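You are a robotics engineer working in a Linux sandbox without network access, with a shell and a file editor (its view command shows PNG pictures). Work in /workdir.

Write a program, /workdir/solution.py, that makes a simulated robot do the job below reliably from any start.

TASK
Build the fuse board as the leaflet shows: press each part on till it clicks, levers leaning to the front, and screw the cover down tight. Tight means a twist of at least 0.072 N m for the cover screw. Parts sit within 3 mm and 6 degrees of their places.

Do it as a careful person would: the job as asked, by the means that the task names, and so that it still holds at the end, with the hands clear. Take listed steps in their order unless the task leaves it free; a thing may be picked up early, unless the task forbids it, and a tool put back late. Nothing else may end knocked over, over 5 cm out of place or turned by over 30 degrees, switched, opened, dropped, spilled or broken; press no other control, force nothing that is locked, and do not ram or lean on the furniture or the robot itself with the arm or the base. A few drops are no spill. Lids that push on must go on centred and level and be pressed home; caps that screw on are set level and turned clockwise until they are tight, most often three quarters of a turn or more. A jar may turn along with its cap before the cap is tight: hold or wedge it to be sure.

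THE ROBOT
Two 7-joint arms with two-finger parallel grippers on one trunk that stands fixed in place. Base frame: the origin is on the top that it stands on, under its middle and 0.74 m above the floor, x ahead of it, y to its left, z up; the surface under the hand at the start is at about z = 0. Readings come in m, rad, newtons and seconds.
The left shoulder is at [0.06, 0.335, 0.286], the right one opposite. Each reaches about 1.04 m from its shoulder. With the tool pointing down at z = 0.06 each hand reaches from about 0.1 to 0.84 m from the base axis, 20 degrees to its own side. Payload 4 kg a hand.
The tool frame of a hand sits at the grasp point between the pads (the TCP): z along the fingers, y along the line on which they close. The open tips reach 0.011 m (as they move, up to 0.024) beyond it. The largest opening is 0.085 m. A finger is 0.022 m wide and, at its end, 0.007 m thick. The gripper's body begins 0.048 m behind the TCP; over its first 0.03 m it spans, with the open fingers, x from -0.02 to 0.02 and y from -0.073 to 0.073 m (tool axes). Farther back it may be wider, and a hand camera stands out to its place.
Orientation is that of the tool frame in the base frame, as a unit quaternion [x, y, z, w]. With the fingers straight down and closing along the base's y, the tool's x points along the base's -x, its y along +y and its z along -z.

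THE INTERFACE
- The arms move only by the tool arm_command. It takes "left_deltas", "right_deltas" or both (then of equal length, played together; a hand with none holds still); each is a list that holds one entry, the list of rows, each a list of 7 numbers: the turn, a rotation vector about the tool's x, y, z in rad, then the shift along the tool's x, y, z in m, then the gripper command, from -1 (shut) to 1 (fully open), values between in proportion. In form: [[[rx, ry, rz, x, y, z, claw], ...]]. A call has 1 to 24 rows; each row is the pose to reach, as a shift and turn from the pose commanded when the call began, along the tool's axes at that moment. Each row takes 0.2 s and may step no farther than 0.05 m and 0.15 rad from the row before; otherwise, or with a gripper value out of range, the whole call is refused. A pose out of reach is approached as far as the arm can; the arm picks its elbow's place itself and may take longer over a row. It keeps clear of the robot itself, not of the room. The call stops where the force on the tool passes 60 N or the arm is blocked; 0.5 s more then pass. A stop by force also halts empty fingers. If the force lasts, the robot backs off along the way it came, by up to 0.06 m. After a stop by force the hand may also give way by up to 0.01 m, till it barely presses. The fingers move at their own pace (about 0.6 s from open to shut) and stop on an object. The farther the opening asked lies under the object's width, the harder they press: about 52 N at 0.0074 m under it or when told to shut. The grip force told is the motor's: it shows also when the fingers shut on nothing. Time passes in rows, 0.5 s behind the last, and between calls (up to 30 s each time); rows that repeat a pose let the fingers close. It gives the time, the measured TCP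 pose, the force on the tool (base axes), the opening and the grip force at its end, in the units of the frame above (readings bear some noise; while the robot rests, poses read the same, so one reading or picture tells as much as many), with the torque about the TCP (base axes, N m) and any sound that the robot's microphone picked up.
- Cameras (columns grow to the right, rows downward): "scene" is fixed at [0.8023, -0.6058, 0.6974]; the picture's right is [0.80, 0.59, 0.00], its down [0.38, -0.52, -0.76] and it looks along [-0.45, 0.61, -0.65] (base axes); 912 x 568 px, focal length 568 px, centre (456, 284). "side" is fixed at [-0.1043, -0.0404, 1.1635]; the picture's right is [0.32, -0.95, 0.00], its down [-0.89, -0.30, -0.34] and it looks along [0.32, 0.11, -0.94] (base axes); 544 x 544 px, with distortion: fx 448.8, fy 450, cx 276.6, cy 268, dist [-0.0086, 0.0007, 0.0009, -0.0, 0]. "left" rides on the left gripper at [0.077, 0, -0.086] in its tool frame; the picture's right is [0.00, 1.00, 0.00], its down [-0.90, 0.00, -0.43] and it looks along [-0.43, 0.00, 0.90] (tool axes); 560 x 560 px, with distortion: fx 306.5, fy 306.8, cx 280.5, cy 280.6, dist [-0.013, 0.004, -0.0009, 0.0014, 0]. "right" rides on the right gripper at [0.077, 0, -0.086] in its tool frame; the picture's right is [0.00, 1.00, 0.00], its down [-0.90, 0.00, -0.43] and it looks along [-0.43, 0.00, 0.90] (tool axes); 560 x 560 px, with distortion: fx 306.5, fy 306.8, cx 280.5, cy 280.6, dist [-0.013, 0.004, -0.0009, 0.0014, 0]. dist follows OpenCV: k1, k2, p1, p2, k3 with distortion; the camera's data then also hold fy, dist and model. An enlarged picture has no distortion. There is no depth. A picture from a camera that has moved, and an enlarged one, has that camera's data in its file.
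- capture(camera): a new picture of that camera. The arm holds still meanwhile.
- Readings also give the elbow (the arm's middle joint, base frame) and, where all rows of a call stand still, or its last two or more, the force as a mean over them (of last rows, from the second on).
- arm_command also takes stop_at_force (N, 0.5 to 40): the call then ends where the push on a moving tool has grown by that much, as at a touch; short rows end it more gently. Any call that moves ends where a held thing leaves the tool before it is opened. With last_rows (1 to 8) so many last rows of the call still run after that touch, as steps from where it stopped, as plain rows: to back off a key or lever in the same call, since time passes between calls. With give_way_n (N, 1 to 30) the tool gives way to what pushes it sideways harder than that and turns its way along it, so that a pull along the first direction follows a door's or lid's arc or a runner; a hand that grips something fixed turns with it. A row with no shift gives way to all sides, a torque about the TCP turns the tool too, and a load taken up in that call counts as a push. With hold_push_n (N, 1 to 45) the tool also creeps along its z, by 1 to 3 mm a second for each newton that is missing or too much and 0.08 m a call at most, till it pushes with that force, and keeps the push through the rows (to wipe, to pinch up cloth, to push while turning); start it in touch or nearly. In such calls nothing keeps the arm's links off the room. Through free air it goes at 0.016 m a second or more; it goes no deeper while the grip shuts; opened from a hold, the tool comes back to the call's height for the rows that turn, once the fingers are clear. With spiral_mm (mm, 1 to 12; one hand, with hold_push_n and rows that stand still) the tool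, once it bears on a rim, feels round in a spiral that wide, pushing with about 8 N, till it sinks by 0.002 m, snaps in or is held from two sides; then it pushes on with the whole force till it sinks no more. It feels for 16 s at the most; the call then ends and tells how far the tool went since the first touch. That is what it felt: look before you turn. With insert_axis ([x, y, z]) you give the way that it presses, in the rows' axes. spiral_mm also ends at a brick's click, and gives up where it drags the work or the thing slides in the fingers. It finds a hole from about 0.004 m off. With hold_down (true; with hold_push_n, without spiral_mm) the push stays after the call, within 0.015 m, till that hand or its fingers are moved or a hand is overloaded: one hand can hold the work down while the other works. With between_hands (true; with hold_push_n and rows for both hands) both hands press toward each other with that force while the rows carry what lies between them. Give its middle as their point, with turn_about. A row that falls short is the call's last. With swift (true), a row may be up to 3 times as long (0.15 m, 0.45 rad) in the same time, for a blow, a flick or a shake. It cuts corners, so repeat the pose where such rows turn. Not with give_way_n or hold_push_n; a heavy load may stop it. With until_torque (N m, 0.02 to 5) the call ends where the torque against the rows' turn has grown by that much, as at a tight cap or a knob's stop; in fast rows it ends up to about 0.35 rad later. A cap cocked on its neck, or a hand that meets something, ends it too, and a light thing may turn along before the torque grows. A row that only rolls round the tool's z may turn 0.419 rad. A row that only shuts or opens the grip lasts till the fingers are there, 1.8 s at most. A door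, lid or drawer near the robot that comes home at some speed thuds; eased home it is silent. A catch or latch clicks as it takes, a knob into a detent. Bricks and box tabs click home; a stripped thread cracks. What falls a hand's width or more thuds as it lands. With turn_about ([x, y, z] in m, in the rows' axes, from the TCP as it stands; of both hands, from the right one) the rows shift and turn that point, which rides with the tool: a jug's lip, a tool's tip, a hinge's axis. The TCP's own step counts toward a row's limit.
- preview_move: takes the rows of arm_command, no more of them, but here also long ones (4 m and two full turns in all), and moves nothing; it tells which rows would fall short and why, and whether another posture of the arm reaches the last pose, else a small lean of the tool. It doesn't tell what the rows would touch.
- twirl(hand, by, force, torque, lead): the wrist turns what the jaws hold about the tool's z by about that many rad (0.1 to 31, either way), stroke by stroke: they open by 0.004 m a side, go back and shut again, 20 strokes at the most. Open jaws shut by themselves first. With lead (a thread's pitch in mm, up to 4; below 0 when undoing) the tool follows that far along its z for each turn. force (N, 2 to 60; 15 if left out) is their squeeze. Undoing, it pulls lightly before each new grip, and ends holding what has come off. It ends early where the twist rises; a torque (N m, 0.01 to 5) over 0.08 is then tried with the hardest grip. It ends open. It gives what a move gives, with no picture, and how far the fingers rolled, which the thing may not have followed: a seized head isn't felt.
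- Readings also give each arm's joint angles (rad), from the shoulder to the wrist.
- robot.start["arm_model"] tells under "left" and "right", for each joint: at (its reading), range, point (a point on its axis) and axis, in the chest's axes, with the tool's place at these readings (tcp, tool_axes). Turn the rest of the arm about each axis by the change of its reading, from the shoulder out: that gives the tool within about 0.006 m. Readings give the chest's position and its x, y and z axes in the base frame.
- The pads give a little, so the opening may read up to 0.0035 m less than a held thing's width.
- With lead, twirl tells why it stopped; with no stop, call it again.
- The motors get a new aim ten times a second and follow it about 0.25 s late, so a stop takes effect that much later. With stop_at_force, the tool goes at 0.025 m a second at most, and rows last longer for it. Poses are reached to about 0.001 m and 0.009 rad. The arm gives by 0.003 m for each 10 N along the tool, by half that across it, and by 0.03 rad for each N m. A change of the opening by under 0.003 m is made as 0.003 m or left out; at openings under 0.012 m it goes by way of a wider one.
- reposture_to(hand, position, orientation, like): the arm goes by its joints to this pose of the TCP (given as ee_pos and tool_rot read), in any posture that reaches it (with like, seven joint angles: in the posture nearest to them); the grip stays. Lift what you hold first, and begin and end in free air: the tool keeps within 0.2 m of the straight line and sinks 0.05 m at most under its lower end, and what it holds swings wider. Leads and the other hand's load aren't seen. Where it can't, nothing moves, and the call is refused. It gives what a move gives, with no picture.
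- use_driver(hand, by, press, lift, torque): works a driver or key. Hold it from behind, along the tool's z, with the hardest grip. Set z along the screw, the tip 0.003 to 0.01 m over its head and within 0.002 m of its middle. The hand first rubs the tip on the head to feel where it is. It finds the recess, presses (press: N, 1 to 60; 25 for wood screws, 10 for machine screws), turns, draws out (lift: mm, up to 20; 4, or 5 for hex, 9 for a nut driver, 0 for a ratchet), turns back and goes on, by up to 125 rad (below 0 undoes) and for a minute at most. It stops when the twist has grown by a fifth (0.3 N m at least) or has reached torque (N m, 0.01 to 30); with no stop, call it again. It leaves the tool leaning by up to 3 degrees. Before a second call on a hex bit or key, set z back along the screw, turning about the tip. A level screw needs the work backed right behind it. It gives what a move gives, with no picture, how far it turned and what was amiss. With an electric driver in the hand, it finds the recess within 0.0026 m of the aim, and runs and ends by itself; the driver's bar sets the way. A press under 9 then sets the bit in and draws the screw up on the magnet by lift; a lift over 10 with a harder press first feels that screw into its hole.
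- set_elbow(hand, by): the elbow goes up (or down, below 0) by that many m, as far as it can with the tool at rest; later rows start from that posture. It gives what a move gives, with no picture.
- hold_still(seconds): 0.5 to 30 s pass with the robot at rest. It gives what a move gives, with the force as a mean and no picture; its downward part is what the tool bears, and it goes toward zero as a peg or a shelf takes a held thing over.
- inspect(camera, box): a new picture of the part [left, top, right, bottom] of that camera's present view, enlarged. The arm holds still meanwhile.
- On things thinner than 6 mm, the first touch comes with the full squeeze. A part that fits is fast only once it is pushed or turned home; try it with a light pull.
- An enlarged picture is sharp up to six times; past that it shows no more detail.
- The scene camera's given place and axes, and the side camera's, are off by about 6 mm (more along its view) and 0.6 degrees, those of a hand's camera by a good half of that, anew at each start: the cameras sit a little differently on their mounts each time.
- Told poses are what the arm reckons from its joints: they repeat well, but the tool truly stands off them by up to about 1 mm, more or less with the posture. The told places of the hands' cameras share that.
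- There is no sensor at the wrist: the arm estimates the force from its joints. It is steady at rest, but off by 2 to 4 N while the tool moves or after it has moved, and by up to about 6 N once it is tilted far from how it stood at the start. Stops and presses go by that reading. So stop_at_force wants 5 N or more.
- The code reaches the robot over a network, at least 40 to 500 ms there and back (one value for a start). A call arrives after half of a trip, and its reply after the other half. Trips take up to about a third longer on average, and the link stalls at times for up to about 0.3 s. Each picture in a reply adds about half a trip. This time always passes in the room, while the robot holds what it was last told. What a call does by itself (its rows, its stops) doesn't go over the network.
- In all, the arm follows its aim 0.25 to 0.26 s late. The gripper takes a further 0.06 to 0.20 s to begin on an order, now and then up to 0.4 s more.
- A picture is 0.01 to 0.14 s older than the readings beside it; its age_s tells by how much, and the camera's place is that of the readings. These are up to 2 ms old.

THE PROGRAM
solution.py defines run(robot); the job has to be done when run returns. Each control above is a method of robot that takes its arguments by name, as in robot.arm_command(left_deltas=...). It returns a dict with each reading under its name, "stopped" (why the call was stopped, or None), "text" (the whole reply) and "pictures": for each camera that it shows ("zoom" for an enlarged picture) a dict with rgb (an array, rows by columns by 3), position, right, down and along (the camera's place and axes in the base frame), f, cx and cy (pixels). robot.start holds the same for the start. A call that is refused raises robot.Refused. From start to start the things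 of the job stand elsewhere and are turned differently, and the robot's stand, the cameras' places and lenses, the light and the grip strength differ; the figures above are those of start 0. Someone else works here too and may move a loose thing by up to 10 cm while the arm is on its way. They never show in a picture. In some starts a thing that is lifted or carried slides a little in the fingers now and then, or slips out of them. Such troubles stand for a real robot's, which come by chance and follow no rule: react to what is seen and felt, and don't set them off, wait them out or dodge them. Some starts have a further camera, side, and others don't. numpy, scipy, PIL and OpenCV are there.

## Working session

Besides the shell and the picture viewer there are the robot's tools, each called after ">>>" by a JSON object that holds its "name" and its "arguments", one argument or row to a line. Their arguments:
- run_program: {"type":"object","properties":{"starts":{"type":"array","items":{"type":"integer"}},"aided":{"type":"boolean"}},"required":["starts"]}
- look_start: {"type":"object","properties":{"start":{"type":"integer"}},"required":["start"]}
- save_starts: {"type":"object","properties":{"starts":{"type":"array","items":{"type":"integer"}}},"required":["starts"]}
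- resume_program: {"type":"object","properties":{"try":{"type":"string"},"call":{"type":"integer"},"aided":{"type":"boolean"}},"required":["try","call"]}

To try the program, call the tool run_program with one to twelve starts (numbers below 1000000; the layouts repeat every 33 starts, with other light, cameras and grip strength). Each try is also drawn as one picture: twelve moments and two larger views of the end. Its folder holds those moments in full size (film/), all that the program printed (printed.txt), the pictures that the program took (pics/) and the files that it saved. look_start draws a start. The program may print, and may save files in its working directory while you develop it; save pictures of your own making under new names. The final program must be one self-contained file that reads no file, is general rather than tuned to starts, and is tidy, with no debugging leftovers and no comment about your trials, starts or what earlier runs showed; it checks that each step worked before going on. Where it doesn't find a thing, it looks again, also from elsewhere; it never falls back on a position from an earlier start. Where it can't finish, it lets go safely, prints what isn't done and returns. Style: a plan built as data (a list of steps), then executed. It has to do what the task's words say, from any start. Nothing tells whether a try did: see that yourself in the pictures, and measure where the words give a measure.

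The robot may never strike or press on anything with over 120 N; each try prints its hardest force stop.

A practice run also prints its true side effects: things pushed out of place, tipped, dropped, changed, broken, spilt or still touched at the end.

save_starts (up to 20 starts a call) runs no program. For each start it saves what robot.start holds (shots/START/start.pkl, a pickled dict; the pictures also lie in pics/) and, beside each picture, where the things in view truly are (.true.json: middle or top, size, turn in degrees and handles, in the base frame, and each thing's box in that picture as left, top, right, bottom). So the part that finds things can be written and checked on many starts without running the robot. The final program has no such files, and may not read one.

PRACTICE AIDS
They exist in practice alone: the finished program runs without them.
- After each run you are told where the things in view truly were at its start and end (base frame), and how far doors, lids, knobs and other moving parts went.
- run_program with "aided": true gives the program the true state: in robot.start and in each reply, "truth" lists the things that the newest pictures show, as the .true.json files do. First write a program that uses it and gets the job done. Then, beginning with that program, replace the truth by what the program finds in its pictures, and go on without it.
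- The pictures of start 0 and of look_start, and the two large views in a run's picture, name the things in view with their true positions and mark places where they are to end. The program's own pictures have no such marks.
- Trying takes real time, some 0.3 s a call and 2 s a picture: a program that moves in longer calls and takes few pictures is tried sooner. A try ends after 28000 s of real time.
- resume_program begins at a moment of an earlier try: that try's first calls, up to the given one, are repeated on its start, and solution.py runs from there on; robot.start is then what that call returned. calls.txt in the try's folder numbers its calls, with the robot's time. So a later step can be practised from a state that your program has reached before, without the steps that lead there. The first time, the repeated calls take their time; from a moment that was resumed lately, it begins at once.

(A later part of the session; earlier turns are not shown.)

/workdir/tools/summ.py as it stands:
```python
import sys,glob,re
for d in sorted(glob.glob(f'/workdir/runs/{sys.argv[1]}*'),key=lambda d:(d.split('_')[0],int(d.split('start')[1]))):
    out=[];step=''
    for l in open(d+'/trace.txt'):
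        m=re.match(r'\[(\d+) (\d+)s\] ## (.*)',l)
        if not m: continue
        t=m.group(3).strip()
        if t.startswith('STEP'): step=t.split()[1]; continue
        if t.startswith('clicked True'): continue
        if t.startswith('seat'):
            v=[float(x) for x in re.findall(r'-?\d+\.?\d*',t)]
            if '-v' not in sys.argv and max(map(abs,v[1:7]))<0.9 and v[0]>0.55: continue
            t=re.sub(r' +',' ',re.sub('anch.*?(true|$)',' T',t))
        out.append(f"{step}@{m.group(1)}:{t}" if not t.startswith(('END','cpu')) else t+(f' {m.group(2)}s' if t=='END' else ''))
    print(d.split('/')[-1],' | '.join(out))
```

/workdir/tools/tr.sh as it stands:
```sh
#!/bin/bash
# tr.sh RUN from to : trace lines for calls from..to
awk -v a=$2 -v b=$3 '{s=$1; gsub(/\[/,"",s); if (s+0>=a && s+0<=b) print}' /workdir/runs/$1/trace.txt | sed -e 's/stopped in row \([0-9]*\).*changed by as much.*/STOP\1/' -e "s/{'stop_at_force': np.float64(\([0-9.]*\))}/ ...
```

>>> {"name": "run_program", "arguments": {
  "starts": [26,27,18,8,9,1,16,55,103],
  "aided": true
}}

```text
start 26: the program ran to its end; ended at 2196 s after 1095 calls; force stops 0; side effects: none; picture: runs/049_start26/film.png
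truly, at the start (base frame, m): fuse board cover middle [0.367, 0.506, 0.025], turned -87.0 degrees; blank module middle [0.261, 0.003, 0.036], turned -70.0 degrees; green breaker middle [0.138, -0.029, 0.041], turned -89.0 degrees; yellow breaker middle [0.132, -0.187, 0.041], turned -114.0 degrees; grey breaker middle [0.27, -0.236, 0.041], turned -82.0 degrees; blue breaker middle [0.141, 0.057, 0.041], turned -66.0 degrees; purple breaker middle [0.117, -0.103, 0.041], turned -119.0 degrees; earth leakage trip middle [0.432, -0.338, 0.018], turned -70.0 degrees; surge module middle [0.367, -0.213, 0.037], turned -55.0 degrees; main isolator middle [0.458, -0.022, 0.018], turned -43.0 degrees; busbar middle [0.134, 0.51, 0.01], turned -71.0 degrees; green terminal bar middle [0.469, -0.126, 0.008], turned 127.0 degrees; blue terminal bar middle [0.624, -0.219, 0.008], turned -169.0 degrees; leaflet middle [0.643, 0.127, 0.133], turned -93.0 degrees; green screwdriver middle [0.469, 0.153, 0.015], turned -87.0 degrees
truly, at the end (base frame, m): fuse board cover middle [0.315, 0.184, 0.065], turned -90.0 degrees; blank module middle [0.305, 0.275, 0.045], turned -90.0 degrees; green breaker middle [0.306, 0.257, 0.05], turned -90.0 degrees; yellow breaker middle [0.306, 0.239, 0.05], turned -90.0 degrees; grey breaker middle [0.305, 0.221, 0.05], turned -90.0 degrees; blue breaker middle [0.306, 0.203, 0.05], turned -90.0 degrees; purple breaker middle [0.305, 0.185, 0.05], turned -90.0 degrees; earth leakage trip middle [0.305, 0.158, 0.05], turned -90.0 degrees; surge module middle [0.306, 0.131, 0.046], turned -90.0 degrees; main isolator middle [0.306, 0.105, 0.05], turned -90.0 degrees; busbar middle [0.263, 0.212, 0.061], turned -90.0 degrees; green terminal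 bar middle [0.381, 0.243, 0.043], turned -90.0 degrees; blue terminal bar middle [0.381, 0.127, 0.043], turned 90.0 degrees; cover screw middle [0.315, 0.062, 0.069], turned 130.0 degrees

start 27: the program ran to its end; ended at 1923 s after 1207 calls; force stops 0; side effects: none; picture: runs/049_start27/film.png
truly, at the start (base frame, m): fuse board cover middle [0.393, 0.551, 0.025], turned 98.0 degrees; blank module middle [0.356, -0.095, 0.036], turned -90.0 degrees; green breaker middle [0.122, -0.023, 0.041], turned -61.0 degrees; yellow breaker middle [0.121, -0.144, 0.041], turned -98.0 degrees; grey breaker middle [0.124, -0.098, 0.041], turned -90.0 degrees; blue breaker middle [0.261, -0.027, 0.041], turned -70.0 degrees; purple breaker middle [0.346, -0.136, 0.041], turned -99.0 degrees; earth leakage trip middle [0.103, 0.108, 0.018], turned 161.0 degrees; surge module middle [0.434, -0.184, 0.037], turned -91.0 degrees; main isolator middle [0.395, -0.017, 0.018], turned 5.0 degrees; busbar middle [0.161, 0.251, 0.01], turned 88.0 degrees; green terminal bar middle [0.565, -0.114, 0.008], turned -171.0 degrees; blue terminal bar middle [0.538, -0.057, 0.008], turned 11.0 degrees; leaflet middle [0.632, 0.216, 0.133], turned -88.0 degrees; green screwdriver middle [0.492, 0.24, 0.015], turned -91.0 degrees
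truly, at the end (base frame, m): fuse board cover middle [0.316, 0.185, 0.065], turned -90.0 degrees; blank module middle [0.306, 0.275, 0.045], turned -90.0 degrees; green breaker middle [0.306, 0.257, 0.05], turned -90.0 degrees; yellow breaker middle [0.306, 0.239, 0.05], turned -90.0 degrees; grey breaker middle [0.306, 0.221, 0.05], turned -90.0 degrees; blue breaker middle [0.306, 0.203, 0.05], turned -90.0 degrees; purple breaker middle [0.306, 0.185, 0.05], turned -90.0 degrees; earth leakage trip middle [0.305, 0.158, 0.05], turned -90.0 degrees; surge module middle [0.306, 0.131, 0.046], turned -90.0 degrees; main isolator middle [0.305, 0.104, 0.05], turned -90.0 degrees; busbar middle [0.263, 0.212, 0.061], turned -90.0 degrees; green terminal bar middle [0.381, 0.243, 0.043], turned -90.0 degrees; blue terminal bar middle [0.381, 0.127, 0.043], turned -90.0 degrees; cover screw middle [0.315, 0.062, 0.069], turned 95.0 degrees; cover screw middle [0.316, 0.308, 0.069], turned -126.0 degrees

start 18: the program ran to its end; ended at 1910 s after 1123 calls; force stops 0; side effects: none; picture: runs/049_start18/film.png
truly, at the start (base frame, m): fuse board cover middle [0.381, 0.553, 0.025], turned -82.0 degrees; blank module middle [0.356, -0.132, 0.036], turned -64.0 degrees; green breaker middle [0.223, -0.077, 0.041], turned -74.0 degrees; yellow breaker middle [0.144, -0.212, 0.041], turned -64.0 degrees; grey breaker middle [0.251, -0.197, 0.041], turned -106.0 degrees; blue breaker middle [0.235, 0.014, 0.041], turned -119.0 degrees; purple breaker middle [0.139, -0.138, 0.041], turned -78.0 degrees; earth leakage trip middle [0.186, -0.357, 0.018], turned -126.0 degrees; surge module middle [0.386, -0.21, 0.037], turned -99.0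 degrees; main isolator middle [0.131, 0.098, 0.018], turned -30.0 degrees; busbar middle [0.158, 0.453, 0.01], turned -117.0 degrees; green terminal bar middle [0.362, -0.315, 0.008], turned -4.0 degrees; blue terminal bar middle [0.385, -0.029, 0.008], turned -150.0 degrees; leaflet middle [0.631, 0.23, 0.133], turned -94.0 degrees; green screwdriver middle [0.461, 0.241, 0.015], turned -97.0 degrees
truly, at the end (base frame, m): fuse board cover middle [0.316, 0.185, 0.065], turned -90.0 degrees; blank module middle [0.306, 0.275, 0.045], turned -90.0 degrees; green breaker middle [0.305, 0.257, 0.05], turned -90.0 degrees; yellow breaker middle [0.305, 0.239, 0.05], turned -90.0 degrees; grey breaker middle [0.306, 0.221, 0.05], turned -90.0 degrees; blue breaker middle [0.305, 0.203, 0.05], turned -90.0 degrees; purple breaker middle [0.305, 0.185, 0.05], turned -90.0 degrees; earth leakage trip middle [0.305, 0.158, 0.05], turned -90.0 degrees; surge module middle [0.306, 0.13, 0.046], turned -90.0 degrees; main isolator middle [0.305, 0.104, 0.05], turned -90.0 degrees; busbar middle [0.263, 0.212, 0.061], turned -90.0 degrees; green terminal bar middle [0.381, 0.243, 0.043], turned 90.0 degrees; blue terminal bar middle [0.381, 0.127, 0.043], turned 90.0 degrees; cover screw middle [0.315, 0.062, 0.069], turned 96.0 degrees

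start 8: the program ran to its end; ended at 2036 s after 1095 calls; force stops 0; side effects: none; picture: runs/049_start8/film.png
truly, at the start (base frame, m): fuse board cover middle [0.395, 0.4, 0.025], turned -89.0 degrees; blank module middle [0.391, -0.177, 0.036], turned -89.0 degrees; green breaker middle [0.365, -0.098, 0.041], turned -87.0 degrees; yellow breaker middle [0.233, -0.327, 0.041], turned -88.0 degrees; grey breaker middle [0.232, -0.177, 0.041], turned -111.0 degrees; blue breaker middle [0.117, -0.038, 0.041], turned -101.0 degrees; purple breaker middle [0.237, -0.233, 0.041], turned -94.0 degrees; earth leakage trip middle [0.368, -0.278, 0.041], turned -83.0 degrees; surge module middle [0.367, -0.33, 0.037], turned -98.0 degrees; main isolator middle [0.12, -0.174, 0.018], turned 53.0 degrees; busbar middle [0.215, 0.459, 0.01], turned 9.0 degrees; green terminal bar middle [0.49, -0.314, 0.008], turned 157.0 degrees; blue terminal bar middle [0.474, -0.227, 0.008], turned -9.0 degrees; cover screw middle [0.225, 0.342, 0.016], turned -90.0 degrees; cover screw middle [0.225, 0.298, 0.016], turned -90.0 degrees; leaflet middle [0.625, 0.086, 0.133], turned -91.0 degrees
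truly, at the end (base frame, m): fuse board cover middle [0.316, 0.085, 0.065], turned -90.0 degrees; blank module middle [0.306, 0.175, 0.045], turned -90.0 degrees; green breaker middle [0.306, 0.157, 0.05], turned -90.0 degrees; yellow breaker middle [0.306, 0.139, 0.05], turned -90.0 degrees; grey breaker middle [0.306, 0.121, 0.05], turned -90.0 degrees; blue breaker middle [0.305, 0.103, 0.05], turned -90.0 degrees; purple breaker middle [0.305, 0.085, 0.05], turned -90.0 degrees; earth leakage trip middle [0.305, 0.058, 0.05], turned -90.0 degrees; surge module middle [0.306, 0.031, 0.046], turned -90.0 degrees; main isolator middle [0.306, 0.004, 0.05], turned -90.0 degrees; busbar middle [0.263, 0.112, 0.061], turned -90.0 degrees; green terminal bar middle [0.381, 0.143, 0.043], turned -90.0 degrees; blue terminal bar middle [0.381, 0.027, 0.043], turned 90.0 degrees; cover screw middle [0.316, -0.038, 0.069], turned -99.0 degrees

start 9: the program ran to its end; ended at 1739 s after 1072 calls; force stops 0; side effects: none; picture: runs/049_start9/film.png
truly, at the start (base frame, m): fuse board cover middle [0.376, 0.389, 0.025], turned -97.0 degrees; blank module middle [0.286, -0.17, 0.036], turned -98.0 degrees; green breaker middle [0.144, -0.145, 0.041], turned -122.0 degrees; yellow breaker middle [0.277, -0.391, 0.041], turned -124.0 degrees; grey breaker middle [0.154, -0.284, 0.041], turned -107.0 degrees; blue breaker middle [0.152, -0.014, 0.041], turned -123.0 degrees; purple breaker middle [0.14, -0.229, 0.041], turned -99.0 degrees; earth leakage trip middle [0.592, -0.304, 0.018], turned -65.0 degrees; surge module middle [0.35, -0.245, 0.037], turned -67.0 degrees; main isolator middle [0.464, -0.246, 0.018], turned 63.0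 degrees; busbar middle [0.109, 0.149, 0.01], turned -91.0 degrees; green terminal bar middle [0.396, -0.139, 0.008], turned 17.0 degrees; blue terminal bar middle [0.39, -0.43, 0.008], turned -130.0 degrees; cover screw middle [0.226, 0.342, 0.016], turned -90.0 degrees; cover screw middle [0.226, 0.298, 0.016], turned -90.0 degrees; leaflet middle [0.637, 0.087, 0.133], turned -91.0 degrees
truly, at the end (base frame, m): fuse board cover middle [0.316, 0.084, 0.065], turned -90.0 degrees; blank module middle [0.305, 0.175, 0.045], turned -90.0 degrees; green breaker middle [0.305, 0.157, 0.05], turned -90.0 degrees; yellow breaker middle [0.306, 0.139, 0.05], turned -90.0 degrees; grey breaker middle [0.306, 0.121, 0.05], turned -90.0 degrees; blue breaker middle [0.306, 0.103, 0.05], turned -90.0 degrees; purple breaker middle [0.305, 0.085, 0.05], turned -90.0 degrees; earth leakage trip middle [0.305, 0.058, 0.05], turned -90.0 degrees; surge module middle [0.306, 0.031, 0.046], turned -90.0 degrees; main isolator middle [0.305, 0.004, 0.05], turned -90.0 degrees; busbar middle [0.263, 0.112, 0.061], turned -90.0 degrees; green terminal bar middle [0.381, 0.143, 0.043], turned -90.0 degrees; cover screw middle [0.316, -0.038, 0.069], turned 57.0 degrees; cover screw middle [0.316, 0.208, 0.069], turned -46.0 degrees

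start 1: the program ran to its end; ended at 1797 s after 1033 calls; force stops 0; side effects: none; picture: runs/049_start1/film.png
truly, at the start (base frame, m): fuse board cover middle [0.362, 0.391, 0.025], turned -90.0 degrees; blank module middle [0.341, -0.151, 0.036], turned -87.0 degrees; green breaker middle [0.128, -0.168, 0.041], turned -99.0 degrees; yellow breaker middle [0.283, -0.331, 0.041], turned -109.0 degrees; grey breaker middle [0.125, -0.235, 0.041], turned -99.0 degrees; blue breaker middle [0.2, -0.111, 0.041], turned -71.0 degrees; purple breaker middle [0.229, -0.208, 0.041], turned -120.0 degrees; earth leakage trip middle [0.219, -0.421, 0.018], turned -146.0 degrees; surge module middle [0.372, -0.282, 0.037], turned -86.0 degrees; main isolator middle [0.455, -0.198, 0.018], turned -32.0 degrees; busbar middle [0.098, 0.208, 0.01], turned 40.0 degrees; green terminal bar middle [0.607, -0.187, 0.008], turned -53.0 degrees; blue terminal bar middle [0.141, 0.013, 0.008], turned 5.0 degrees; cover screw middle [0.225, 0.342, 0.016], turned -90.0 degrees; cover screw middle [0.225, 0.298, 0.016], turned -90.0 degrees; leaflet middle [0.65, 0.093, 0.133], turned -91.0 degrees
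truly, at the end (base frame, m): fuse board cover middle [0.316, 0.085, 0.065], turned -90.0 degrees; blank module middle [0.305, 0.175, 0.045], turned -90.0 degrees; green breaker middle [0.306, 0.157, 0.05], turned -90.0 degrees; yellow breaker middle [0.306, 0.139, 0.05], turned -90.0 degrees; grey breaker middle [0.305, 0.121, 0.05], turned -90.0 degrees; blue breaker middle [0.306, 0.103, 0.05], turned -90.0 degrees; purple breaker middle [0.306, 0.085, 0.05], turned -90.0 degrees; earth leakage trip middle [0.305, 0.059, 0.05], turned -90.0 degrees; surge module middle [0.306, 0.03, 0.046], turned -90.0 degrees; main isolator middle [0.305, 0.004, 0.05], turned -90.0 degrees; busbar middle [0.263, 0.112, 0.061], turned -90.0 degrees; green terminal bar middle [0.381, 0.143, 0.043], turned 90.0 degrees; blue terminal bar middle [0.381, 0.027, 0.043], turned 90.0 degrees; cover screw middle [0.316, -0.038, 0.069], turned -94.0 degrees; cover screw middle [0.315, 0.208, 0.069], turned -77.0 degrees

start 16: the program ran to its end; ended at 2197 s after 1367 calls; force stops 0; side effects: none; picture: runs/049_start16/film.png
truly, at the start (base frame, m): fuse board cover middle [0.902, -0.116, 0.025], turned 180.0 degrees; blank module middle [0.285, 0.055, 0.036], turned -179.0 degrees; green breaker middle [0.328, 0.1, 0.041], turned -173.0 degrees; yellow breaker middle [0.126, 0.016, 0.041], turned -178.0 degrees; grey breaker middle [0.183, 0.038, 0.041], turned 154.0 degrees; blue breaker middle [0.38, 0.045, 0.041], turned -178.0 degrees; purple breaker middle [0.242, 0.093, 0.041], turned -175.0 degrees; earth leakage trip middle [0.426, 0.04, 0.041], turned 1.0 degrees; surge module middle [0.154, -0.097, 0.037], turned -172.0 degrees;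 main isolator middle [0.437, 0.216, 0.018], turned -11.0 degrees; busbar middle [0.972, 0.027, 0.01], turned -1.0 degrees; green terminal bar middle [0.376, -0.132, 0.008], turned 6.0 degrees; blue terminal bar middle [0.237, -0.147, 0.008], turned 72.0 degrees; cover screw middle [0.842, 0.074, 0.016], turned -180.0 degrees; cover screw middle [0.798, 0.074, 0.016], turned -180.0 degrees; leaflet middle [0.572, -0.343, 0.133], turned 179.0 degrees
truly, at the end (base frame, m): fuse board cover middle [0.586, -0.016, 0.065], turned 180.0 degrees; blank module middle [0.675, -0.006, 0.045], turned 180.0 degrees; green breaker middle [0.657, -0.005, 0.05], turned -180.0 degrees; yellow breaker middle [0.639, -0.005, 0.05], turned 180.0 degrees; grey breaker middle [0.621, -0.005, 0.05], turned 180.0 degrees; blue breaker middle [0.603, -0.006, 0.05], turned 180.0 degrees; purple breaker middle [0.585, -0.006, 0.05], turned -180.0 degrees; earth leakage trip middle [0.558, -0.005, 0.05], turned -180.0 degrees; surge module middle [0.531, -0.006, 0.046], turned -180.0 degrees; main isolator middle [0.504, -0.006, 0.05], turned -180.0 degrees; busbar middle [0.612, 0.037, 0.061], turned 180.0 degrees; green terminal bar middle [0.643, -0.081, 0.043], turned 0.0 degrees; blue terminal bar middle [0.527, -0.082, 0.043], turned -180.0 degrees; cover screw middle [0.708, -0.016, 0.069], turned 117.0 degrees; cover screw middle [0.462, -0.016, 0.069], turned -34.0 degrees

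start 55: the program ran to its end; ended at 2317 s after 1203 calls; force stops 0; side effects: none; picture: runs/049_start55/film.png
truly, at the start (base frame, m): fuse board cover middle [0.931, -0.098, 0.025], turned 172.0 degrees; blank module middle [0.329, 0.063, 0.036], turned -162.0 degrees; green breaker middle [0.417, 0.179, 0.041], turned 146.0 degrees; yellow breaker middle [0.142, 0.147, 0.041], turned -154.0 degrees; grey breaker middle [0.204, 0.169, 0.041], turned -174.0 degrees; blue breaker middle [0.385, 0.063, 0.041], turned 167.0 degrees; purple breaker middle [0.248, -0.007, 0.041], turned 176.0 degrees; earth leakage trip middle [0.423, -0.173, 0.018], turned -83.0 degrees; surge module middle [0.147, -0.043, 0.037], turned -153.0 degrees; main isolator middle [0.218, -0.186, 0.018], turned 118.0 degrees; busbar middle [0.882, 0.206, 0.01], turned 51.0 degrees; green terminal bar middle [0.309, -0.161, 0.008], turned -95.0 degrees; blue terminal bar middle [0.358, -0.046, 0.008], turned 79.0 degrees; cover screw middle [0.842, 0.074, 0.016], turned -180.0 degrees; cover screw middle [0.798, 0.074, 0.016], turned -180.0 degrees; leaflet middle [0.586, -0.348, 0.133], turned 178.0 degrees
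truly, at the end (base frame, m): fuse board cover middle [0.586, -0.015, 0.065], turned -180.0 degrees; blank module middle [0.676, -0.005, 0.045], turned -180.0 degrees; green breaker middle [0.657, -0.005, 0.05], turned -180.0 degrees; yellow breaker middle [0.639, -0.005, 0.05], turned -180.0 degrees; grey breaker middle [0.621, -0.005, 0.05], turned 180.0 degrees; blue breaker middle [0.603, -0.006, 0.05], turned -180.0 degrees; purple breaker middle [0.585, -0.005, 0.05], turned -180.0 degrees; earth leakage trip middle [0.558, -0.005, 0.05], turned -180.0 degrees; surge module middle [0.531, -0.006, 0.046], turned -180.0 degrees; main isolator middle [0.504, -0.006, 0.05], turned 180.0 degrees; busbar middle [0.612, 0.037, 0.061], turned 180.0 degrees; green terminal bar middle [0.643, -0.082, 0.043], turned 0.0 degrees; blue terminal bar middle [0.527, -0.081, 0.043], turned 180.0 degrees; cover screw middle [0.462, -0.015, 0.069], turned -50.0 degrees; cover screw middle [0.708, -0.016, 0.069], turned 72.0 degrees

start 103: the program ran to its end; ended at 2268 s after 1170 calls; force stops 0; side effects: none; picture: runs/049_start103/film.png
truly, at the start (base frame, m): fuse board cover middle [0.394, 0.519, 0.025], turned -83.0 degrees; blank module middle [0.457, 0.024, 0.036], turned -74.0 degrees; green breaker middle [0.128, -0.06, 0.041], turned -110.0 degrees; yellow breaker middle [0.141, -0.256, 0.041], turned -100.0 degrees; grey breaker middle [0.281, -0.232, 0.041], turned -107.0 degrees; blue breaker middle [0.251, -0.06, 0.041], turned -76.0 degrees; purple breaker middle [0.157, -0.144, 0.041], turned -91.0 degrees; earth leakage trip middle [0.013, -0.152, 0.018], turned 71.0 degrees; surge module middle [0.349, -0.182, 0.037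], turned -84.0 degrees; main isolator middle [0.364, -0.035, 0.018], turned -157.0 degrees; busbar middle [0.12, 0.44, 0.01], turned 68.0 degrees; green terminal bar middle [0.419, -0.258, 0.008], turned 169.0 degrees; blue terminal bar middle [0.561, -0.143, 0.008], turned 59.0 degrees; cover screw middle [0.226, 0.442, 0.016], turned -90.0 degrees; cover screw middle [0.226, 0.398, 0.016], turned -90.0 degrees; green screwdriver middle [0.466, 0.235, 0.015], turned -95.0 degrees
truly, at the end (base frame, m): fuse board cover middle [0.316, 0.185, 0.065], turned -90.0 degrees; blank module middle [0.306, 0.275, 0.045], turned -90.0 degrees; green breaker middle [0.306, 0.257, 0.05], turned -90.0 degrees; yellow breaker middle [0.306, 0.239, 0.05], turned -90.0 degrees; grey breaker middle [0.306, 0.221, 0.05], turned -90.0 degrees; blue breaker middle [0.306, 0.203, 0.05], turned -90.0 degrees; purple breaker middle [0.306, 0.185, 0.05], turned -90.0 degrees; earth leakage trip middle [0.305, 0.158, 0.05], turned -90.0 degrees; surge module middle [0.306, 0.131, 0.046], turned -90.0 degrees; main isolator middle [0.305, 0.104, 0.05], turned -90.0 degrees; busbar middle [0.263, 0.212, 0.061], turned -90.0 degrees; green terminal bar middle [0.381, 0.243, 0.043], turned -90.0 degrees; blue terminal bar middle [0.381, 0.127, 0.043], turned -89.0 degrees; cover screw middle [0.316, 0.062, 0.069], turned 117.0 degrees; cover screw middle [0.315, 0.308, 0.069], turned -120.0 degrees
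```

```bash
cd /workdir && python tools/summ.py 049; grep -l "hardest press\|leant on" runs/049_*/trace.txt
```

```text
049_start1 13@605:touched -1.2 | 13@610:seat [0. 0. 0.] [0. 0. 0.] true [ 0.1 -0. 0. ] | 16@844:wound 76 max 0.62 | 17@1004:wound 74 max 0.36 | END 1797s | cpu 220 wall 2415 mem 369
049_start8 2@124:the right arm was stopped: stopped in row 5 (right hand): the held thing left the tool; the commanded pose is now the measured one | 3@205:something is under the isolator | 4@257:the surge module wasn't lifted: stopped in row 4 (right hand): the held thing left the tool; the commanded pose is now the measured one | 12@584:the fingers shut to 0 mm at the busbar | 13@650:touched -0.4 | 13@655:seat [0. 0. 0.] [0. 0. 0.] true [0.2 0.2 0. ] | 16@904:wound 75 max 0.32 | 17@1066:wound 75 max 0.35 | END 2036s | cpu 282 wall 2713 mem 370
049_start9 13@646:touched -1.5 | 13@651:seat [0. 0. 0.] [0. 0. 0.] true [1.2 0.4 0. ] | 16@876:wound 75 max 0.37 | 17@1045:wound 75 max 0.36 | END 1739s | cpu 227 wall 2374 mem 369
049_start16 13@685:touched -0.7 | 13@689:seat [0. 0. 0.] [0. 0. 0.] true [-1.2 0.5 0. ] | 14@694:the left screw is not as it was | 16@882:the screwdriver doesn't get into a good grip | 16@1150:wound 78 max 0.41 | 17@1341:wound 76 max 0.35 | END 2197s | cpu 212 wall 2830 mem 370
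049_start18 3@157:the isolator is not as it was | 9@460:the yellow breaker has slid in the fingers | 13@680:touched 0.5 | 13@684:seat [0. 0. 0.] [0. 0. 0.] true [-0. 0.5 0. ] | 16@916:wound 75 max 0.62 | 17@1096:wound 75 max 0.47 | END 1910s | cpu 250 wall 2592 mem 369
049_start26 13@628:touched -0.1 | 13@632:seat [0. 0. 0.] [0. 0. 0.] true [ 1. -1. 0.] | 16@898:wound 99 max 0.61 | 17@1069:wound 74 max 0.37 | END 2195s | cpu 229 wall 2794 mem 369
049_start27 5@302:the right arm was stopped: stopped in row 8 (right hand): the held thing left the tool; the commanded pose is now the measured one | 13@733:touched -1.1 | 13@737:seat [0. 0. 0.] [0. 0. 0.] true [-0.1 0.8 0. ] | 16@974:wound 75 max 0.53 | 17@1157:wound 75 max 0.67 | END 1923s | cpu 217 wall 2549 mem 369
049_start55 13@675:touched 0.0 | 13@679:seat [0. 0. 0.] [0. 0. 0.] true [-0.8 -0.8 0. ] | 16@980:wound 78 max 0.84 | 17@1172:wound 77 max 0.67 | END 2317s | cpu 181 wall 2892 mem 369
049_start103 13@699:touched -2.5 | 13@703:seat [0. 0. 0.] [0. 0. 0.] true [-0. 0.4 0. ] | 16@930:wound 75 max 0.51 | 17@1122:wound 75 max 0.34 | END 2268s | cpu 230 wall 2827 mem 369
```

```bash
cd /workdir && W=190 tools/tr.sh 049_start16 735 960 | grep -v "look \|mv [0-9]* " | head -90
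```

```text
[735 1155s] find 0.1s screwdriver:0.65@[623.6 -184.7 11.5]
[740 1163s] in hand 0.3s screwdriver support 0.67 [0.4 0.2 1.1] [-0. 1.6 -0.1]
[740 1163s] route 4.3s NONE
[748 1185s] in hand 0.1s screwdriver support 0.77 [0.4 0.1 1. ] [-0. 1.6 0. ]
[759 1209s] in hand 0.1s screwdriver support 0.76 [0.1 0.6 1.2] [0.5 0.9 -0.1]
[766 1226s] in hand 0.1s screwdriver support 0.78 [-0. 0.7 1.7] [0.4 0.8 -0.1]
[775 1245s] l reposture_to 0 [622.7 448.3 534.9] F [-1.4 -1. 1.7] op 55.1 g 0.0 q [-0.2 0.2 -0. 1. 0. 1.3 0. ]
[777 1248s] in hand 0.3s screwdriver support 0.69 [1.4 0.6 -0.1] [-0.1 -1. 0. ]
[783 1258s] find 0.2s screwdriver:0.61@[360.1 54.2 11.5]
[784 1259s] approach 0.1s ('right', 26, 0.0, 4)
[785 1259s] find 0.2s screwdriver:0.65@[359.7 54.5 11.5]
[790 1267s] in hand 0.3s screwdriver support 0.69 [0.3 0.2 0.1] [-0.2 -1.6 0.5]
[794 1274s] in hand 0.3s screwdriver support 0.69 [0.2 0.3 -0.2] [-0.3 -1.4 0.7]
[806 1296s] in hand 0.3s screwdriver support 0.72 [0.1 0.5 -1.3] [0.1 0.8 -0. ]
[813 1312s] in hand 0.3s screwdriver support 0.74 [0.5 0.6 -2.3] [-0.2 1. -0.1]
[823 1333s] in hand 0.3s screwdriver support 0.70 [0.1 0.3 -0.7] [-0.1 0. -0.2]
[829 1342s] find 0.1s screwdriver:0.57@[361. 160. 11.5]
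[832 1349s] approach 0.1s ('right', 26, 0.0, 4)
[833 1349s] find 0.1s screwdriver:0.61@[361.2 159.1 11.5]
[838 1357s] in hand 0.3s screwdriver support 0.67 [0.2 0.7 -1. ] [-0.1 -0.5 -0. ]
[845 1373s] in hand 0.3s screwdriver support 0.70 [1.2 0.3 -1.2] [-0.2 -0.4 -0.1]
[856 1395s] in hand 0.1s screwdriver support 0.76 [-0.3 0.6 -0.7] [-0.2 0.2 0. ]
[865 1418s] in hand 0.1s screwdriver support 0.79 [-0.1 0.5 -1.4] [-0.2 0.2 0. ]
[876 1438s] in hand 0.4s screwdriver support 0.68 [0.2 0.6 -0.4] [-0.1 -0.7 -0. ]
[882 1447s] find 0.1s screwdriver:0.64@[289.3 -15.4 11.5]
[882 1447s] ## the screwdriver doesn't get into a good grip
[885 1451s] approach 0.1s ('right', 26, 0.0, 4)
[886 1451s] find 0.1s screwdriver:0.65@[289.7 -15.2 11.5]
[891 1458s] in hand 0.4s screwdriver support 0.68 [0.3 0.7 -0.5] [-0.1 -0.8 -0.2]
[898 1473s] in hand 0.4s screwdriver support 0.68 [0.2 0.6 -0.1] [-0.1 -0.9 -0.3]
[909 1495s] in hand 0.1s screwdriver support 0.76 [-0.4 0.6 -0.1] [0.1 0.3 -0. ]
[915 1510s] in hand 0.1s screwdriver support 0.78 [0.1 0.5 -1.4] [-0. 0.1 -0.1]
[924 1528s] l reposture_to 0 [622.2 447.8 535.5] F [-1.5 1.1 1. ] op 55.1 g 0.0 q [-0.2 0.3 0. 1. -0. 1.3 0. ]
[926 1532s] in hand 0.3s screwdriver support 0.68 [1. 0. 1.1] [0.1 0.2 0.2]
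[933 1542s] find 0.1s screwdriver:0.52@[359.1 90.9 11.5]
[936 1552s] approach 0.6s ('right', 26, 0.0, 4)
[937 1552s] find 0.2s screwdriver:0.60@[360. 90.9 11.5]
[942 1560s] in hand 0.4s screwdriver support 0.67 [0.9 0.3 0.3] [-0.1 -1.8 -0.2]
[946 1570s] in hand 0.4s screwdriver support 0.66 [1.2 0.4 -0. ] [-0.2 -2. -0.1]
[957 1596s] r reposture_to 0 [622.4 -448.5 535.8] F [-0.3 0.3 -0.4] op 36.7 g 0.0 q [-0.2 0.3 0. 1. 0. 1.3 -0. ]
[959 1599s] in hand 0.1s screwdriver support 0.77 [0.5 0.5 -0.5] [0.4 -1. 0.1]
```

```bash
cd /workdir && W=190 tools/tr.sh 049_start8 186 215 | grep -v "look " | head -60; echo; W=190 tools/tr.sh 049_start8 572 600 | grep -v "look " | head -40
```

```text
[186 421s] l mv 4 [137.3 -186.6 86.2] F [0.9 -1.8 -0.1] op 65.3 g 0.1
[187 421s] find 0.5s isolator:0.77@[115.3 -155.2 17.8]
[188 426s] l mv 10 [357. 100.4 291. ] F [-0.7 -1.4 1.4] op 65.3 g 0.1 q [1.2 0. 0.4 1.9 0.2 1. -0.7]
[189 428s] l mv 10 [579.7 390.5 495. ] F [0.2 -2. 1.9] op 65.3 g 0.0 q [0.7 0.2 1. 1.3 -0.2 1.2 0.1]
[190 431s] l mv 3 [622.1 448.7 535.8] F [-0.2 -1.7 2.1] op 65.3 g 0.0
[191 434s] l reposture_to 0 [623. 448.1 536.5] F [0.2 -1.4 1.1] op 65.3 g 0.1 q [-0.2 0.3 0. 1. 0. 1.3 0. ]
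[192 437s] r mv 10 [349.2 -270.6 285.8] F [-0.4 -0.5 1.1] op 59.5 g 0.2 q [0.1 0. -0.3 1.9 0.2 1.2 0. ]
[193 440s] r mv 9 [130.8 -127.9 87.3] F [0. 0.5 0.1] op 59.5 g 0.1 q [0.8 0.7 -0.6 2.1 0.3 1. -0.5]
[193 440s] approach 0.4s ('right', 45, 1.44, 30)
[194 440s] find 0.5s isolator:0.69@[114.2 -156. 17.8]
[195 442s] r mv 1 [129.5 -129.7 86.4] F [1.6 1.6 0.3] op 59.5 g 0.0
[196 445s] r mv 15 saf9 [129.5 -129.4 27. ] F [0.4 -0.1 1. ] op 59.5 g 0.0
[197 447s] r mv 2 [129.8 -128.4 26.5] F [-0.3 0. 2. ] op 45.2 g 57.3
[198 449s] r mv 5 [129.2 -128.8 86.6] F [-0.5 1. -1. ] op 45.2 g 57.3
[199 449s] in hand 0.3s isolator support 0.74 [0.6 0.9 0.2] [0.6 0.2 0.4]
[200 453s] r mv 14 [108. -157.3 178.8] F [-1.2 3.4 -1.8] op 45.2 g 56.9 q [0. 0.7 -1.2 2.1 0.1 1.2 1. ]
[201 457s] r mv 15 [87. -185.7 132.3] F [0.6 2.1 -2. ] op 45.2 g 57.2 q [0.1 1.4 -1.3 2.1 0.4 1.4 1.8]
[202 457s] in hand 0.1s isolator support 0.78 [0.6 0.7 0.2] [1. 0. 1.]
[203 458s] r mv 1 [86.5 -184.6 132. ] F [-0.6 1. -1.3] op 44.9 g 56.7
[204 462s] r mv 14 saf9 [86.4 -184.3 84.3] F [-0.2 2.2 -0.2] op 44.9 g 57.2 STOP14
[205 463s] r mv 2 [86.2 -185. 133. ] F [-0.1 1.3 -2.7] op 44.9 g 57.2
[205 463s] ## something is under the isolator
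[206 464s] l mv 2 [623.1 448. 536.2] F [0.2 -1.5 1.1] op 65.3 g 0.0
[207 466s] r mv 2 [86.1 -184.9 132.6] F [-0.4 1. -2.2] op 44.9 g 56.4
[208 468s] r mv 2 [86.8 -150.1 131.6] F [1.5 1.4 -2.5] op 44.9 g 56.6
[209 468s] in hand 0.3s isolator support 0.68 [9.8 0.8 -3.8] [1.1 -0.6 1.2]
[210 469s] r mv 1 [85.7 -150.4 142.5] F [0.3 1.8 -2.3] op 44.9 g 56.8
[211 473s] r mv 14 saf9 [85.5 -150.5 89. ] F [-0.3 2.2 -1.1] op 44.9 g 56.4
[212 475s] r mv 9 saf5 [85.4 -151. 84.4] F [-1.2 2.7 0.8] op 44.9 g 56.9 STOP7
[213 476s] r mv 2 [85.3 -150.9 84.4] F [-0.3 2.7 0. ] op 59.8 g 0.0
[214 478s] r mv 4 [85.7 -150.5 144.5] F [-0.3 1.6 -0.9] op 59.8 g 0.0
[215 478s] find 0.5s isolator:0.65@[78. -157.5 41. ]

[572 1089s] l mv 3 [237.6 452.2 97.1] F [-0.4 -1.1 0.7] op 19.7 g 0.2
[572 1089s] approach 0.1s ('left', 10, 0.99, 15)
[573 1089s] find 0.3s busbar:0.65@[214.4 459. 9.5]
[574 1091s] l mv 1 [236.9 452.9 96.8] F [-0.4 -1.4 0.6] op 19.7 g 0.0
[575 1095s] l mv 15 saf9 [236.8 452.7 37. ] F [-2.1 0.2 1.8] op 19.7 g 0.0
[576 1096s] l mv 2 [236.7 452.7 37. ] F [-2. 0.2 1.9] op 0.0 g 46.7
[577 1098s] l mv 2 [236.7 452.7 37. ] F [-2.1 0.1 2. ] op 20.1 g 0.0
[578 1099s] l mv 3 [236.9 453. 97.9] F [-0.2 -0.6 -1.1] op 20.1 g 0.1
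[579 1102s] l mv 12 [271.3 416.3 223.6] F [0.7 -2. 0. ] op 20.1 g 0.0 q [1.4 0.1 1.8 2.2 -0. 1.1 -1.1]
[580 1105s] l mv 9 [269.6 426.6 271.6] F [0.7 -0.9 1.7] op 20.1 g 0.1 q [1.2 0.5 2.1 2.1 -0.3 1.3 -1.6]
[581 1105s] find 0.4s busbar:0.79@[217.6 536.3 9.5]
[582 1109s] l mv 11 [266.9 483.4 227.8] F [-1.3 -1.3 -0.5] op 20.1 g 0.1 q [0.3 0.3 1.1 2. -0.2 1.3 -0.4]
[583 1112s] l mv 11 [263.4 536.9 187.6] F [-1. 0.3 0. ] op 20.1 g 0.1 q [-0. 0.5 0.7 1.9 0. 1.2 0.7]
[584 1112s] find 0.7s busbar:0.72@[217.1 536.2 9.5]
[584 1112s] ## the fingers shut to 0 mm at the busbar
[585 1114s] l mv 2 [263.5 536.8 187.9] F [-1. 0.2 0. ] op 20.1 g 0.0
[586 1115s] r mv 2 [621.6 -447.8 536.4] F [0.2 -3.1 -2.1] op 52.4 g 0.0
[587 1117s] l mv 4 [223.6 527.7 96.6] F [0.5 0.3 1.7] op 20.1 g 0.1
[587 1117s] approach 0.1s ('left', 10, 0.09, 15)
[588 1117s] find 0.3s busbar:0.71@[216.5 536.1 9.5]
[589 1119s] l mv 1 [222.3 528.1 97.9] F [0.6 -0.1 0.3] op 20.1 g 0.0
[590 1123s] l mv 16 saf9 [222.5 528.5 37. ] F [0.9 0.9 2.5] op 20.1 g 0.0
[591 1124s] l mv 2 [222.6 528.6 37.2] F [0.9 -0.8 2.5] op 9.9 g 57.6
[592 1126s] l mv 5 [222.6 528.5 97.1] F [-0.2 -2. 0.3] op 9.9 g 57.2
[593 1126s] in hand 0.2s busbar support 0.71 [-0. 0.3 0.2] [-0.8 0.5 0.2]
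[594 1130s] l mv 14 [245.3 220. 165.7] F [-0.7 0.3 0. ] op 9.9 g 57.8 q [0.8 0.2 0.2 2.2 0.1 1. 0.4]
[595 1133s] l mv 7 [255.4 109.9 139. ] F [0.6 -1.1 1.1] op 9.9 g 57.8 q [1. 0.4 0. 2.1 0.2 0.9 0.5]
[596 1133s] in hand 0.3s busbar support 0.68 [0.2 0.4 -0.4] [-0.8 0.8 0.1]
[596 1133s] route 1.3s NONE
[596 1133s] route 1.3s NONE
[596 1133s] route 1.5s NONE
[596 1133s] route 1.5s NONE
[596 1133s] route 1.3s NONE
[596 1133s] route 1.3s NONE
[596 1133s] helper None
[597 1133s] in hand 0.3s busbar support 0.68 [0.3 0.5 -0.5] [-0.8 0.8 0. ]
[597 1133s] gauge 0.69 [-1.1 1.6 50.8] [-0. 0.1 -0.1] anch [-0.3 -0.1 0.5] true [-0.8 1.3 51. ]
[598 1144s] l mv 1 [252.8 109. 137.5] F [0.8 -1.3 0.3] op 9.9 g 57.8
[599 1145s] l mv 1 [254.5 108.9 138.8] F [-0.3 -0.6 0.2] op 9.9 g 57.3
[600 1146s] l mv 1 [253.9 108.6 138.5] F [0.3 -1. 0.5] op 9.9 g 57.9
```

```bash
cd /workdir && grep -n "look" runs/049_start16/trace.txt | sed -n '/\[7[4-7][0-9] /p;/\[8[01][0-9] /p;/\[9[5-8][0-9] /p' | head -40; W=150 tools/tr.sh 049_start16 957 1000 | grep -v "look " | head -40; cat src/b_chain.py
```

```text
956:[740 1163s]   look right 158
966:[748 1185s]   look right 159
968:[749 1185s]   look left 160
978:[759 1209s]   look left 161
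986:[766 1226s]   look left 162
988:[767 1226s]   look right 163
998:[777 1248s]   look right 164
1033:[806 1296s]   look left 170
1041:[813 1312s]   look left 171
1043:[814 1312s]   look right 172
1211:[959 1599s]   look left 197
1216:[962 1606s]   look left 198
1218:[963 1606s]   look left 199
1219:[964 1606s]   look right 200
1227:[971 1614s]   look left 201
1229:[972 1614s]   look left 202
1230:[973 1614s]   look right 203
1237:[979 1619s]   look left 204
1239:[980 1619s]   look left 205
1240:[981 1619s]   look right 206
1247:[987 1624s]   look left 207
1249:[988 1624s]   look left 208
1250:[989 1624s]   look right 209
[957 1596s] r reposture_to 0 [622.4 -448.5 535.8] F [-0.3 0.3 -0.4] op 36.7 g 0.0 q [-0.2 0.3 0. 1. 0. 1.3 -0. ]
[958 1599s] l mv 11 [683.4 -4.8 280.5] F [0.2 0. 1.3] op 33.2 g 50.7 q [0.5 1. 0.3 0.4 -0.3 1.6 -2.3]
[959 1599s] in hand 0.1s screwdriver support 0.77 [0.5 0.5 -0.5] [0.4 -1. 0.1]
[960 1603s] r mv 12 [664.4 -133.1 453.9] F [0.7 -0.8 1.4] op 85.3 g 0.0 q [0.3 0.2 -0. 1.7 -0.3 0.2 -1.4]
[961 1606s] r mv 16 [566.8 -51.9 235.3] F [0.5 -0.6 2.9] op 85.3 g 0.1 q [0.4 0.4 -0.3 2.2 -0.7 -0.6 -2.3]
[961 1606s] helper ('right', array([-0.1, 0.8, -0.6]))
[962 1606s] in hand 0.1s screwdriver support 0.77 [0.4 0.5 -0.5] [0.4 -0.9 0.1]
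[964 1606s] gauge 0.87 [2. -2.2 28.7] [-1.2 -0.1 0.1] anch [0.4 -0.4 -0.2] [-0.4 0. 0.1] true [-0.3 3.8 27. ]
[965 1608s] l mv 1 [685.2 -2.7 279.7] F [0.4 -0.2 0.4] op 33.2 g 50.6
[966 1609s] l mv 1 [684.3 -4.1 279.3] F [0.1 0.1 0.2] op 33.2 g 51.0
[967 1610s] l mv 1 [686.2 -3.3 279. ] F [0. 0.1 0.1] op 33.2 g 50.9
[968 1610s] l mv 1 [684.4 -4.2 280.2] F [-0.1 0.7 0.8] op 33.2 g 50.9
[969 1612s] l mv 1 [684.9 -3.1 279.6] F [-0.7 -0.5 0.8] op 33.2 g 50.9
[970 1614s] l mv 5 saf9 [685. -4.4 260.7] F [0.2 0.8 1. ] op 33.2 g 51.3
[971 1614s] in hand 0.3s screwdriver support 0.74 [-0.4 0.5 1.8] [0.5 -0.9 0.1]
[973 1614s] gauge 0.86 [0.1 1.7 9.5] [0.1 -0.2 -0.2] anch [-0.2 -0.1 -0.1] [-0.6 0.1 0.3] true [-2.3 4.8 8. ]
[974 1615s] l mv 1 [684.8 -2.4 260.1] F [0.9 0.4 1. ] op 33.2 g 50.7
[975 1616s] l mv 1 [684.6 -3.6 260.9] F [1. 0.8 1.1] op 33.2 g 50.8
[976 1617s] l mv 1 [684. -2.4 259.5] F [0.3 -0.1 1.1] op 33.2 g 50.5
[977 1618s] l mv 1 [684.8 -3.3 260.5] F [-0.2 0.2 1.1] op 33.2 g 50.0
[978 1619s] l mv 1 [684. -2.8 259.9] F [-0.1 0. 0. ] op 33.2 g 50.4
[979 1619s] in hand 0.3s screwdriver support 0.72 [-0.3 0.5 1.6] [0.4 -1. -0.2]
[981 1619s] gauge 0.85 [0.8 -1. 7.8] [-0.4 -0.1 -0.4] anch [0.3 -0.4 -0.2] [-0.7 -0. 0.3] true [-1.3 2.8 6. ]
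[982 1620s] l mv 1 [685. -3.1 260.5] F [0.3 0.4 0.9] op 33.2 g 50.9
[983 1621s] l mv 1 [684.1 -2.8 261.3] F [-0.2 -0.5 2.1] op 33.2 g 51.6
[984 1622s] l mv 1 [685.2 -3. 260.4] F [0.6 0.4 1.5] op 33.2 g 50.1
[985 1623s] l mv 1 [683.9 -2.9 261.3] F [1. 0.5 1.2] op 33.2 g 50.8
[986 1624s] l mv 1 [685. -2.6 260.5] F [0.4 -0.1 0.5] op 33.2 g 50.8
[987 1624s] in hand 0.3s screwdriver support 0.74 [-0.3 0.5 1.7] [0.4 -1. -0.5]
[989 1624s] gauge 0.86 [-0.8 0.7 9.9] [0.2 0.2 -0.5] anch [-0.2 0.4 -0. ] [-0.7 0. 0.3] true [-2.3 3.8 8. ]
[990 1626s] l mv 1 [685. -2.7 260.5] F [0.4 0.2 0.9] op 33.2 g 50.7
[991 1626s] l mv 1 [684.1 -3.3 259.4] F [0.6 0.2 1.2] op 33.2 g 50.9
[992 1627s] l mv 1 [684.5 -2.3 260.2] F [0.7 -0.4 1.2] op 33.2 g 50.4
[993 1628s] l mv 1 [684.3 -3.3 259.4] F [-0.4 -0.8 -0.2] op 33.2 g 51.1
[994 1629s] l mv 1 [684.9 -2.3 260.4] F [0.1 -0.1 0.4] op 33.2 g 50.5
[995 1634s] r mv 15 [697.2 -175.5 474.9] F [0.3 -0.9 1.6] op 85.3 g 0.0 q [0.1 0.2 -0.1 1.5 -0.5 0.5 -0.8]
[996 1636s] r mv 10 [622.5 -448.6 537.1] F [1.1 0.2 0.5] op 85.3 g 0.0 q [-0.2 0.3 0. 1. -0. 1.3 0. ]
[997 1638s] l mv 10 saf5 [685.3 -2.7 251.9] F [0.8 0.5 2.2] op 33.2 g 51.0 STOP10
[997 1638s] touched 1.2
[998 1640s] l mv 7 {'hold_push_n': 12} [685.3 -2.8 251.9] F [-2.8 1.8 11.1] op 33.2 g 50.5 Tz 0.10 q [0.5 1. 0.3 0.5 -0.3 1.5 -2.2]


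# ---------------------------------------------------------------- kinematics of one arm

SWIVELS = np.array([0, 20, -20, 40, -40, 60, -60, 80, -80]) * DEG
LIMIT_MARGIN = 0.06
EASY_TORQUE = 30                    # N m that the shoulder bears with ease


def spin(axis, angles):
    """Rotation matrices about one axis, for an array of angles."""
    K = np.cross(np.eye(3), axis)
    angles = np.asarray(angles)[..., None, None]
    return np.eye(3) + np.sin(angles) * K + (1 - np.cos(angles)) * K @ K


def wrap(angles):
    return (angles + math.pi) % (2 * math.pi) - math.pi


def ball_joint(R):
    """The angles about z, y and z that make up R."""
    return np.stack([np.arctan2(R[..., 1, 2], R[..., 0, 2]), np.arccos(np.clip(R[..., 2, 2], -1, 1)),
                     np.arctan2(R[..., 2, 1], -R[..., 2, 0])], -1)


class Chain:
    """The joints of an arm, re-based on the upright posture in which all of them read zero."""

    def __init__(self, model, chest):
        self.limits = np.array(model["range"])
        self.points, self.axes = apply(chest, model["point"]), unit(model["axis"]) @ chest[:3, :3].T
        self.tip = chest @ pose(model["tcp"], Rotation.from_matrix(np.array(model["tool_axes"]).T).as_matrix())
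        upright = self.links(-np.array(model["at"]))
        self.points = np.array([apply(T, p) for T, p in zip(upright, self.points)])
        self.axes = np.array([T[:3, :3] @ a for T, a in zip(upright, self.axes)])
        self.tip = upright[6] @ self.tip
        self.signs = np.sign(self.axes[np.arange(7), [2, 1, 2, 1, 2, 1, 2]])
        self.shoulder = np.array([*self.points[0, :2], self.points[1, 2]])
        self.upper, self.fore, self.hand = np.diff([*self.points[[1, 3, 5], 2], self.tip[2, 3]])

    def links(self, q):
        """How each link is displaced from the upright posture."""
        T = np.tile(np.eye(4), (*q.shape, 1, 1))
        for i, (point, axis) in enumerate(zip(self.points, self.axes)):
            R = spin(axis, q[..., i])
            T[..., i, :3, :3], T[..., i, :3, 3] = R, point - R @ point
            if i:
                T[..., i, :, :] = T[..., i - 1, :, :] @ T[..., i, :, :]
        return T

    def tool(self, q):
        return self.links(q)[..., 6, :, :] @ self.tip

    def step(self, q, goal):
        """The least joint motion that takes the tool to a nearby goal."""
        links = self.links(q)
        T = links[..., 6, :, :] @ self.tip
        axes = np.einsum("...ijk,ik->...ij", links[..., :3, :3], self.axes)
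        points = np.einsum("...ijk,ik->...ij", links[..., :3, :3], self.points) + links[..., :3, 3]
        J = np.concatenate([np.cross(axes, T[..., None, :3, 3] - points), axes], -1)
        error = np.concatenate([goal[..., :3, 3] - T[..., :3, 3],
                                np.cross(T[..., :3, :3], goal[..., :3, :3], axis=-2).sum(-1) / 2], -1)
        return q + (J @ np.linalg.solve(np.swapaxes(J, -1, -2) @ J + 1e-5 * np.eye(6), error[..., None]))[..., 0]

    def room(self, q):
        """How far the joint nearest to its end is from it."""
        return np.minimum(q - self.limits[:, 0], self.limits[:, 1] - q).min(-1)

    def follow(self, q, poses):
        """The postures that the arm takes along a dense list of poses, or None where it can't follow."""
        postures = []
        for T in poses:
            ahead = self.step(self.step(q, T), T)
            if np.abs(ahead - q).max() > 0.45 or self.room(ahead) < min(LIMIT_MARGIN, self.room(q) - 1e-3):
                return None
            postures.append(q := ahead)
        postures = np.array(postures)
        return postures if np.abs(self.tool(postures) - poses).max() < 2e-3 else None

    def postures(self, goals):
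        """For each goal, postures with the elbow swung to several sides, and how awkward each one is."""
        R = goals[:, None, :3, :3] @ self.tip[:3, :3].T
        reach = goals[:, None, :3, 3] - self.hand * goals[:, None, :3, 2] - self.shoulder
        length = np.linalg.norm(reach, axis=-1, keepdims=True)
        ahead = reach / length
        side = unit(np.cross(Z, ahead))
        out = np.cos(SWIVELS)[:, None] * np.cross(ahead, side) + np.sin(SWIVELS)[:, None] * side
        rise = np.clip((self.upper ** 2 + length ** 2 - self.fore ** 2) / (2 * self.upper * length), -1, 1)
        upper = rise * ahead + np.sqrt(1 - rise ** 2) * out
        hinge = np.cross(out, ahead)
        frame = np.stack([np.cross(hinge, upper), hinge, upper], -1)
        bend = np.arccos(np.clip((length ** 2 - self.upper ** 2 - self.fore ** 2) / (2 * self.upper * self.fore), -1, 1))
        wrist = np.swapaxes(frame @ spin(Y, bend[..., 0]), -1, -2) @ R
        q = np.concatenate([ball_joint(frame), np.broadcast_to(bend, (*frame.shape[:2], 1)), ball_joint(wrist)], -1)
        for joint in (1, 5):
            flipped = q.copy()
            flipped[..., joint] *= -1
            flipped[..., [joint - 1, joint + 1]] += math.pi
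            q = np.concatenate([q, flipped], 1)
        q = wrap(q * self.signs)
        return q, np.where((self.room(q) > 2 * LIMIT_MARGIN) & (bend[..., 0] > 0.3), self.strain(q), np.inf)

    def strain(self, q):
        """A cost for joints near their ends, for a twisted upper arm or forearm, and for a long or sideways reach."""
        room = np.minimum(q - self.limits[:, 0], self.limits[:, 1] - q)
        return (4 * (np.clip(0.5 - room, 0, None) ** 2).sum(-1) + 0.4 * q[..., 2] ** 2 + 0.15 * q[..., 4] ** 2
                + 2 * np.clip(1 - q[..., 3], 0, None) ** 2 + np.clip(np.abs(q[..., 0]) - 0.9, 0, None) ** 2)

    def burden(self, T, mass):
        """A cost for a pose of the tool at which the shoulder can barely hold up the arm and a load."""
        wrist, tool = (np.linalg.norm((point - self.shoulder)[:2]) for point in (T[:3, 3] - self.hand * T[:3, 2], T[:3, 3]))
        return max(0, (30 * wrist + (10.4 + 9.8 * mass) * tool - EASY_TORQUE) / 1.5) ** 2

    def settle(self, q, goal):
        for _ in range(4):
            q = self.step(q, goal)
        return q
```

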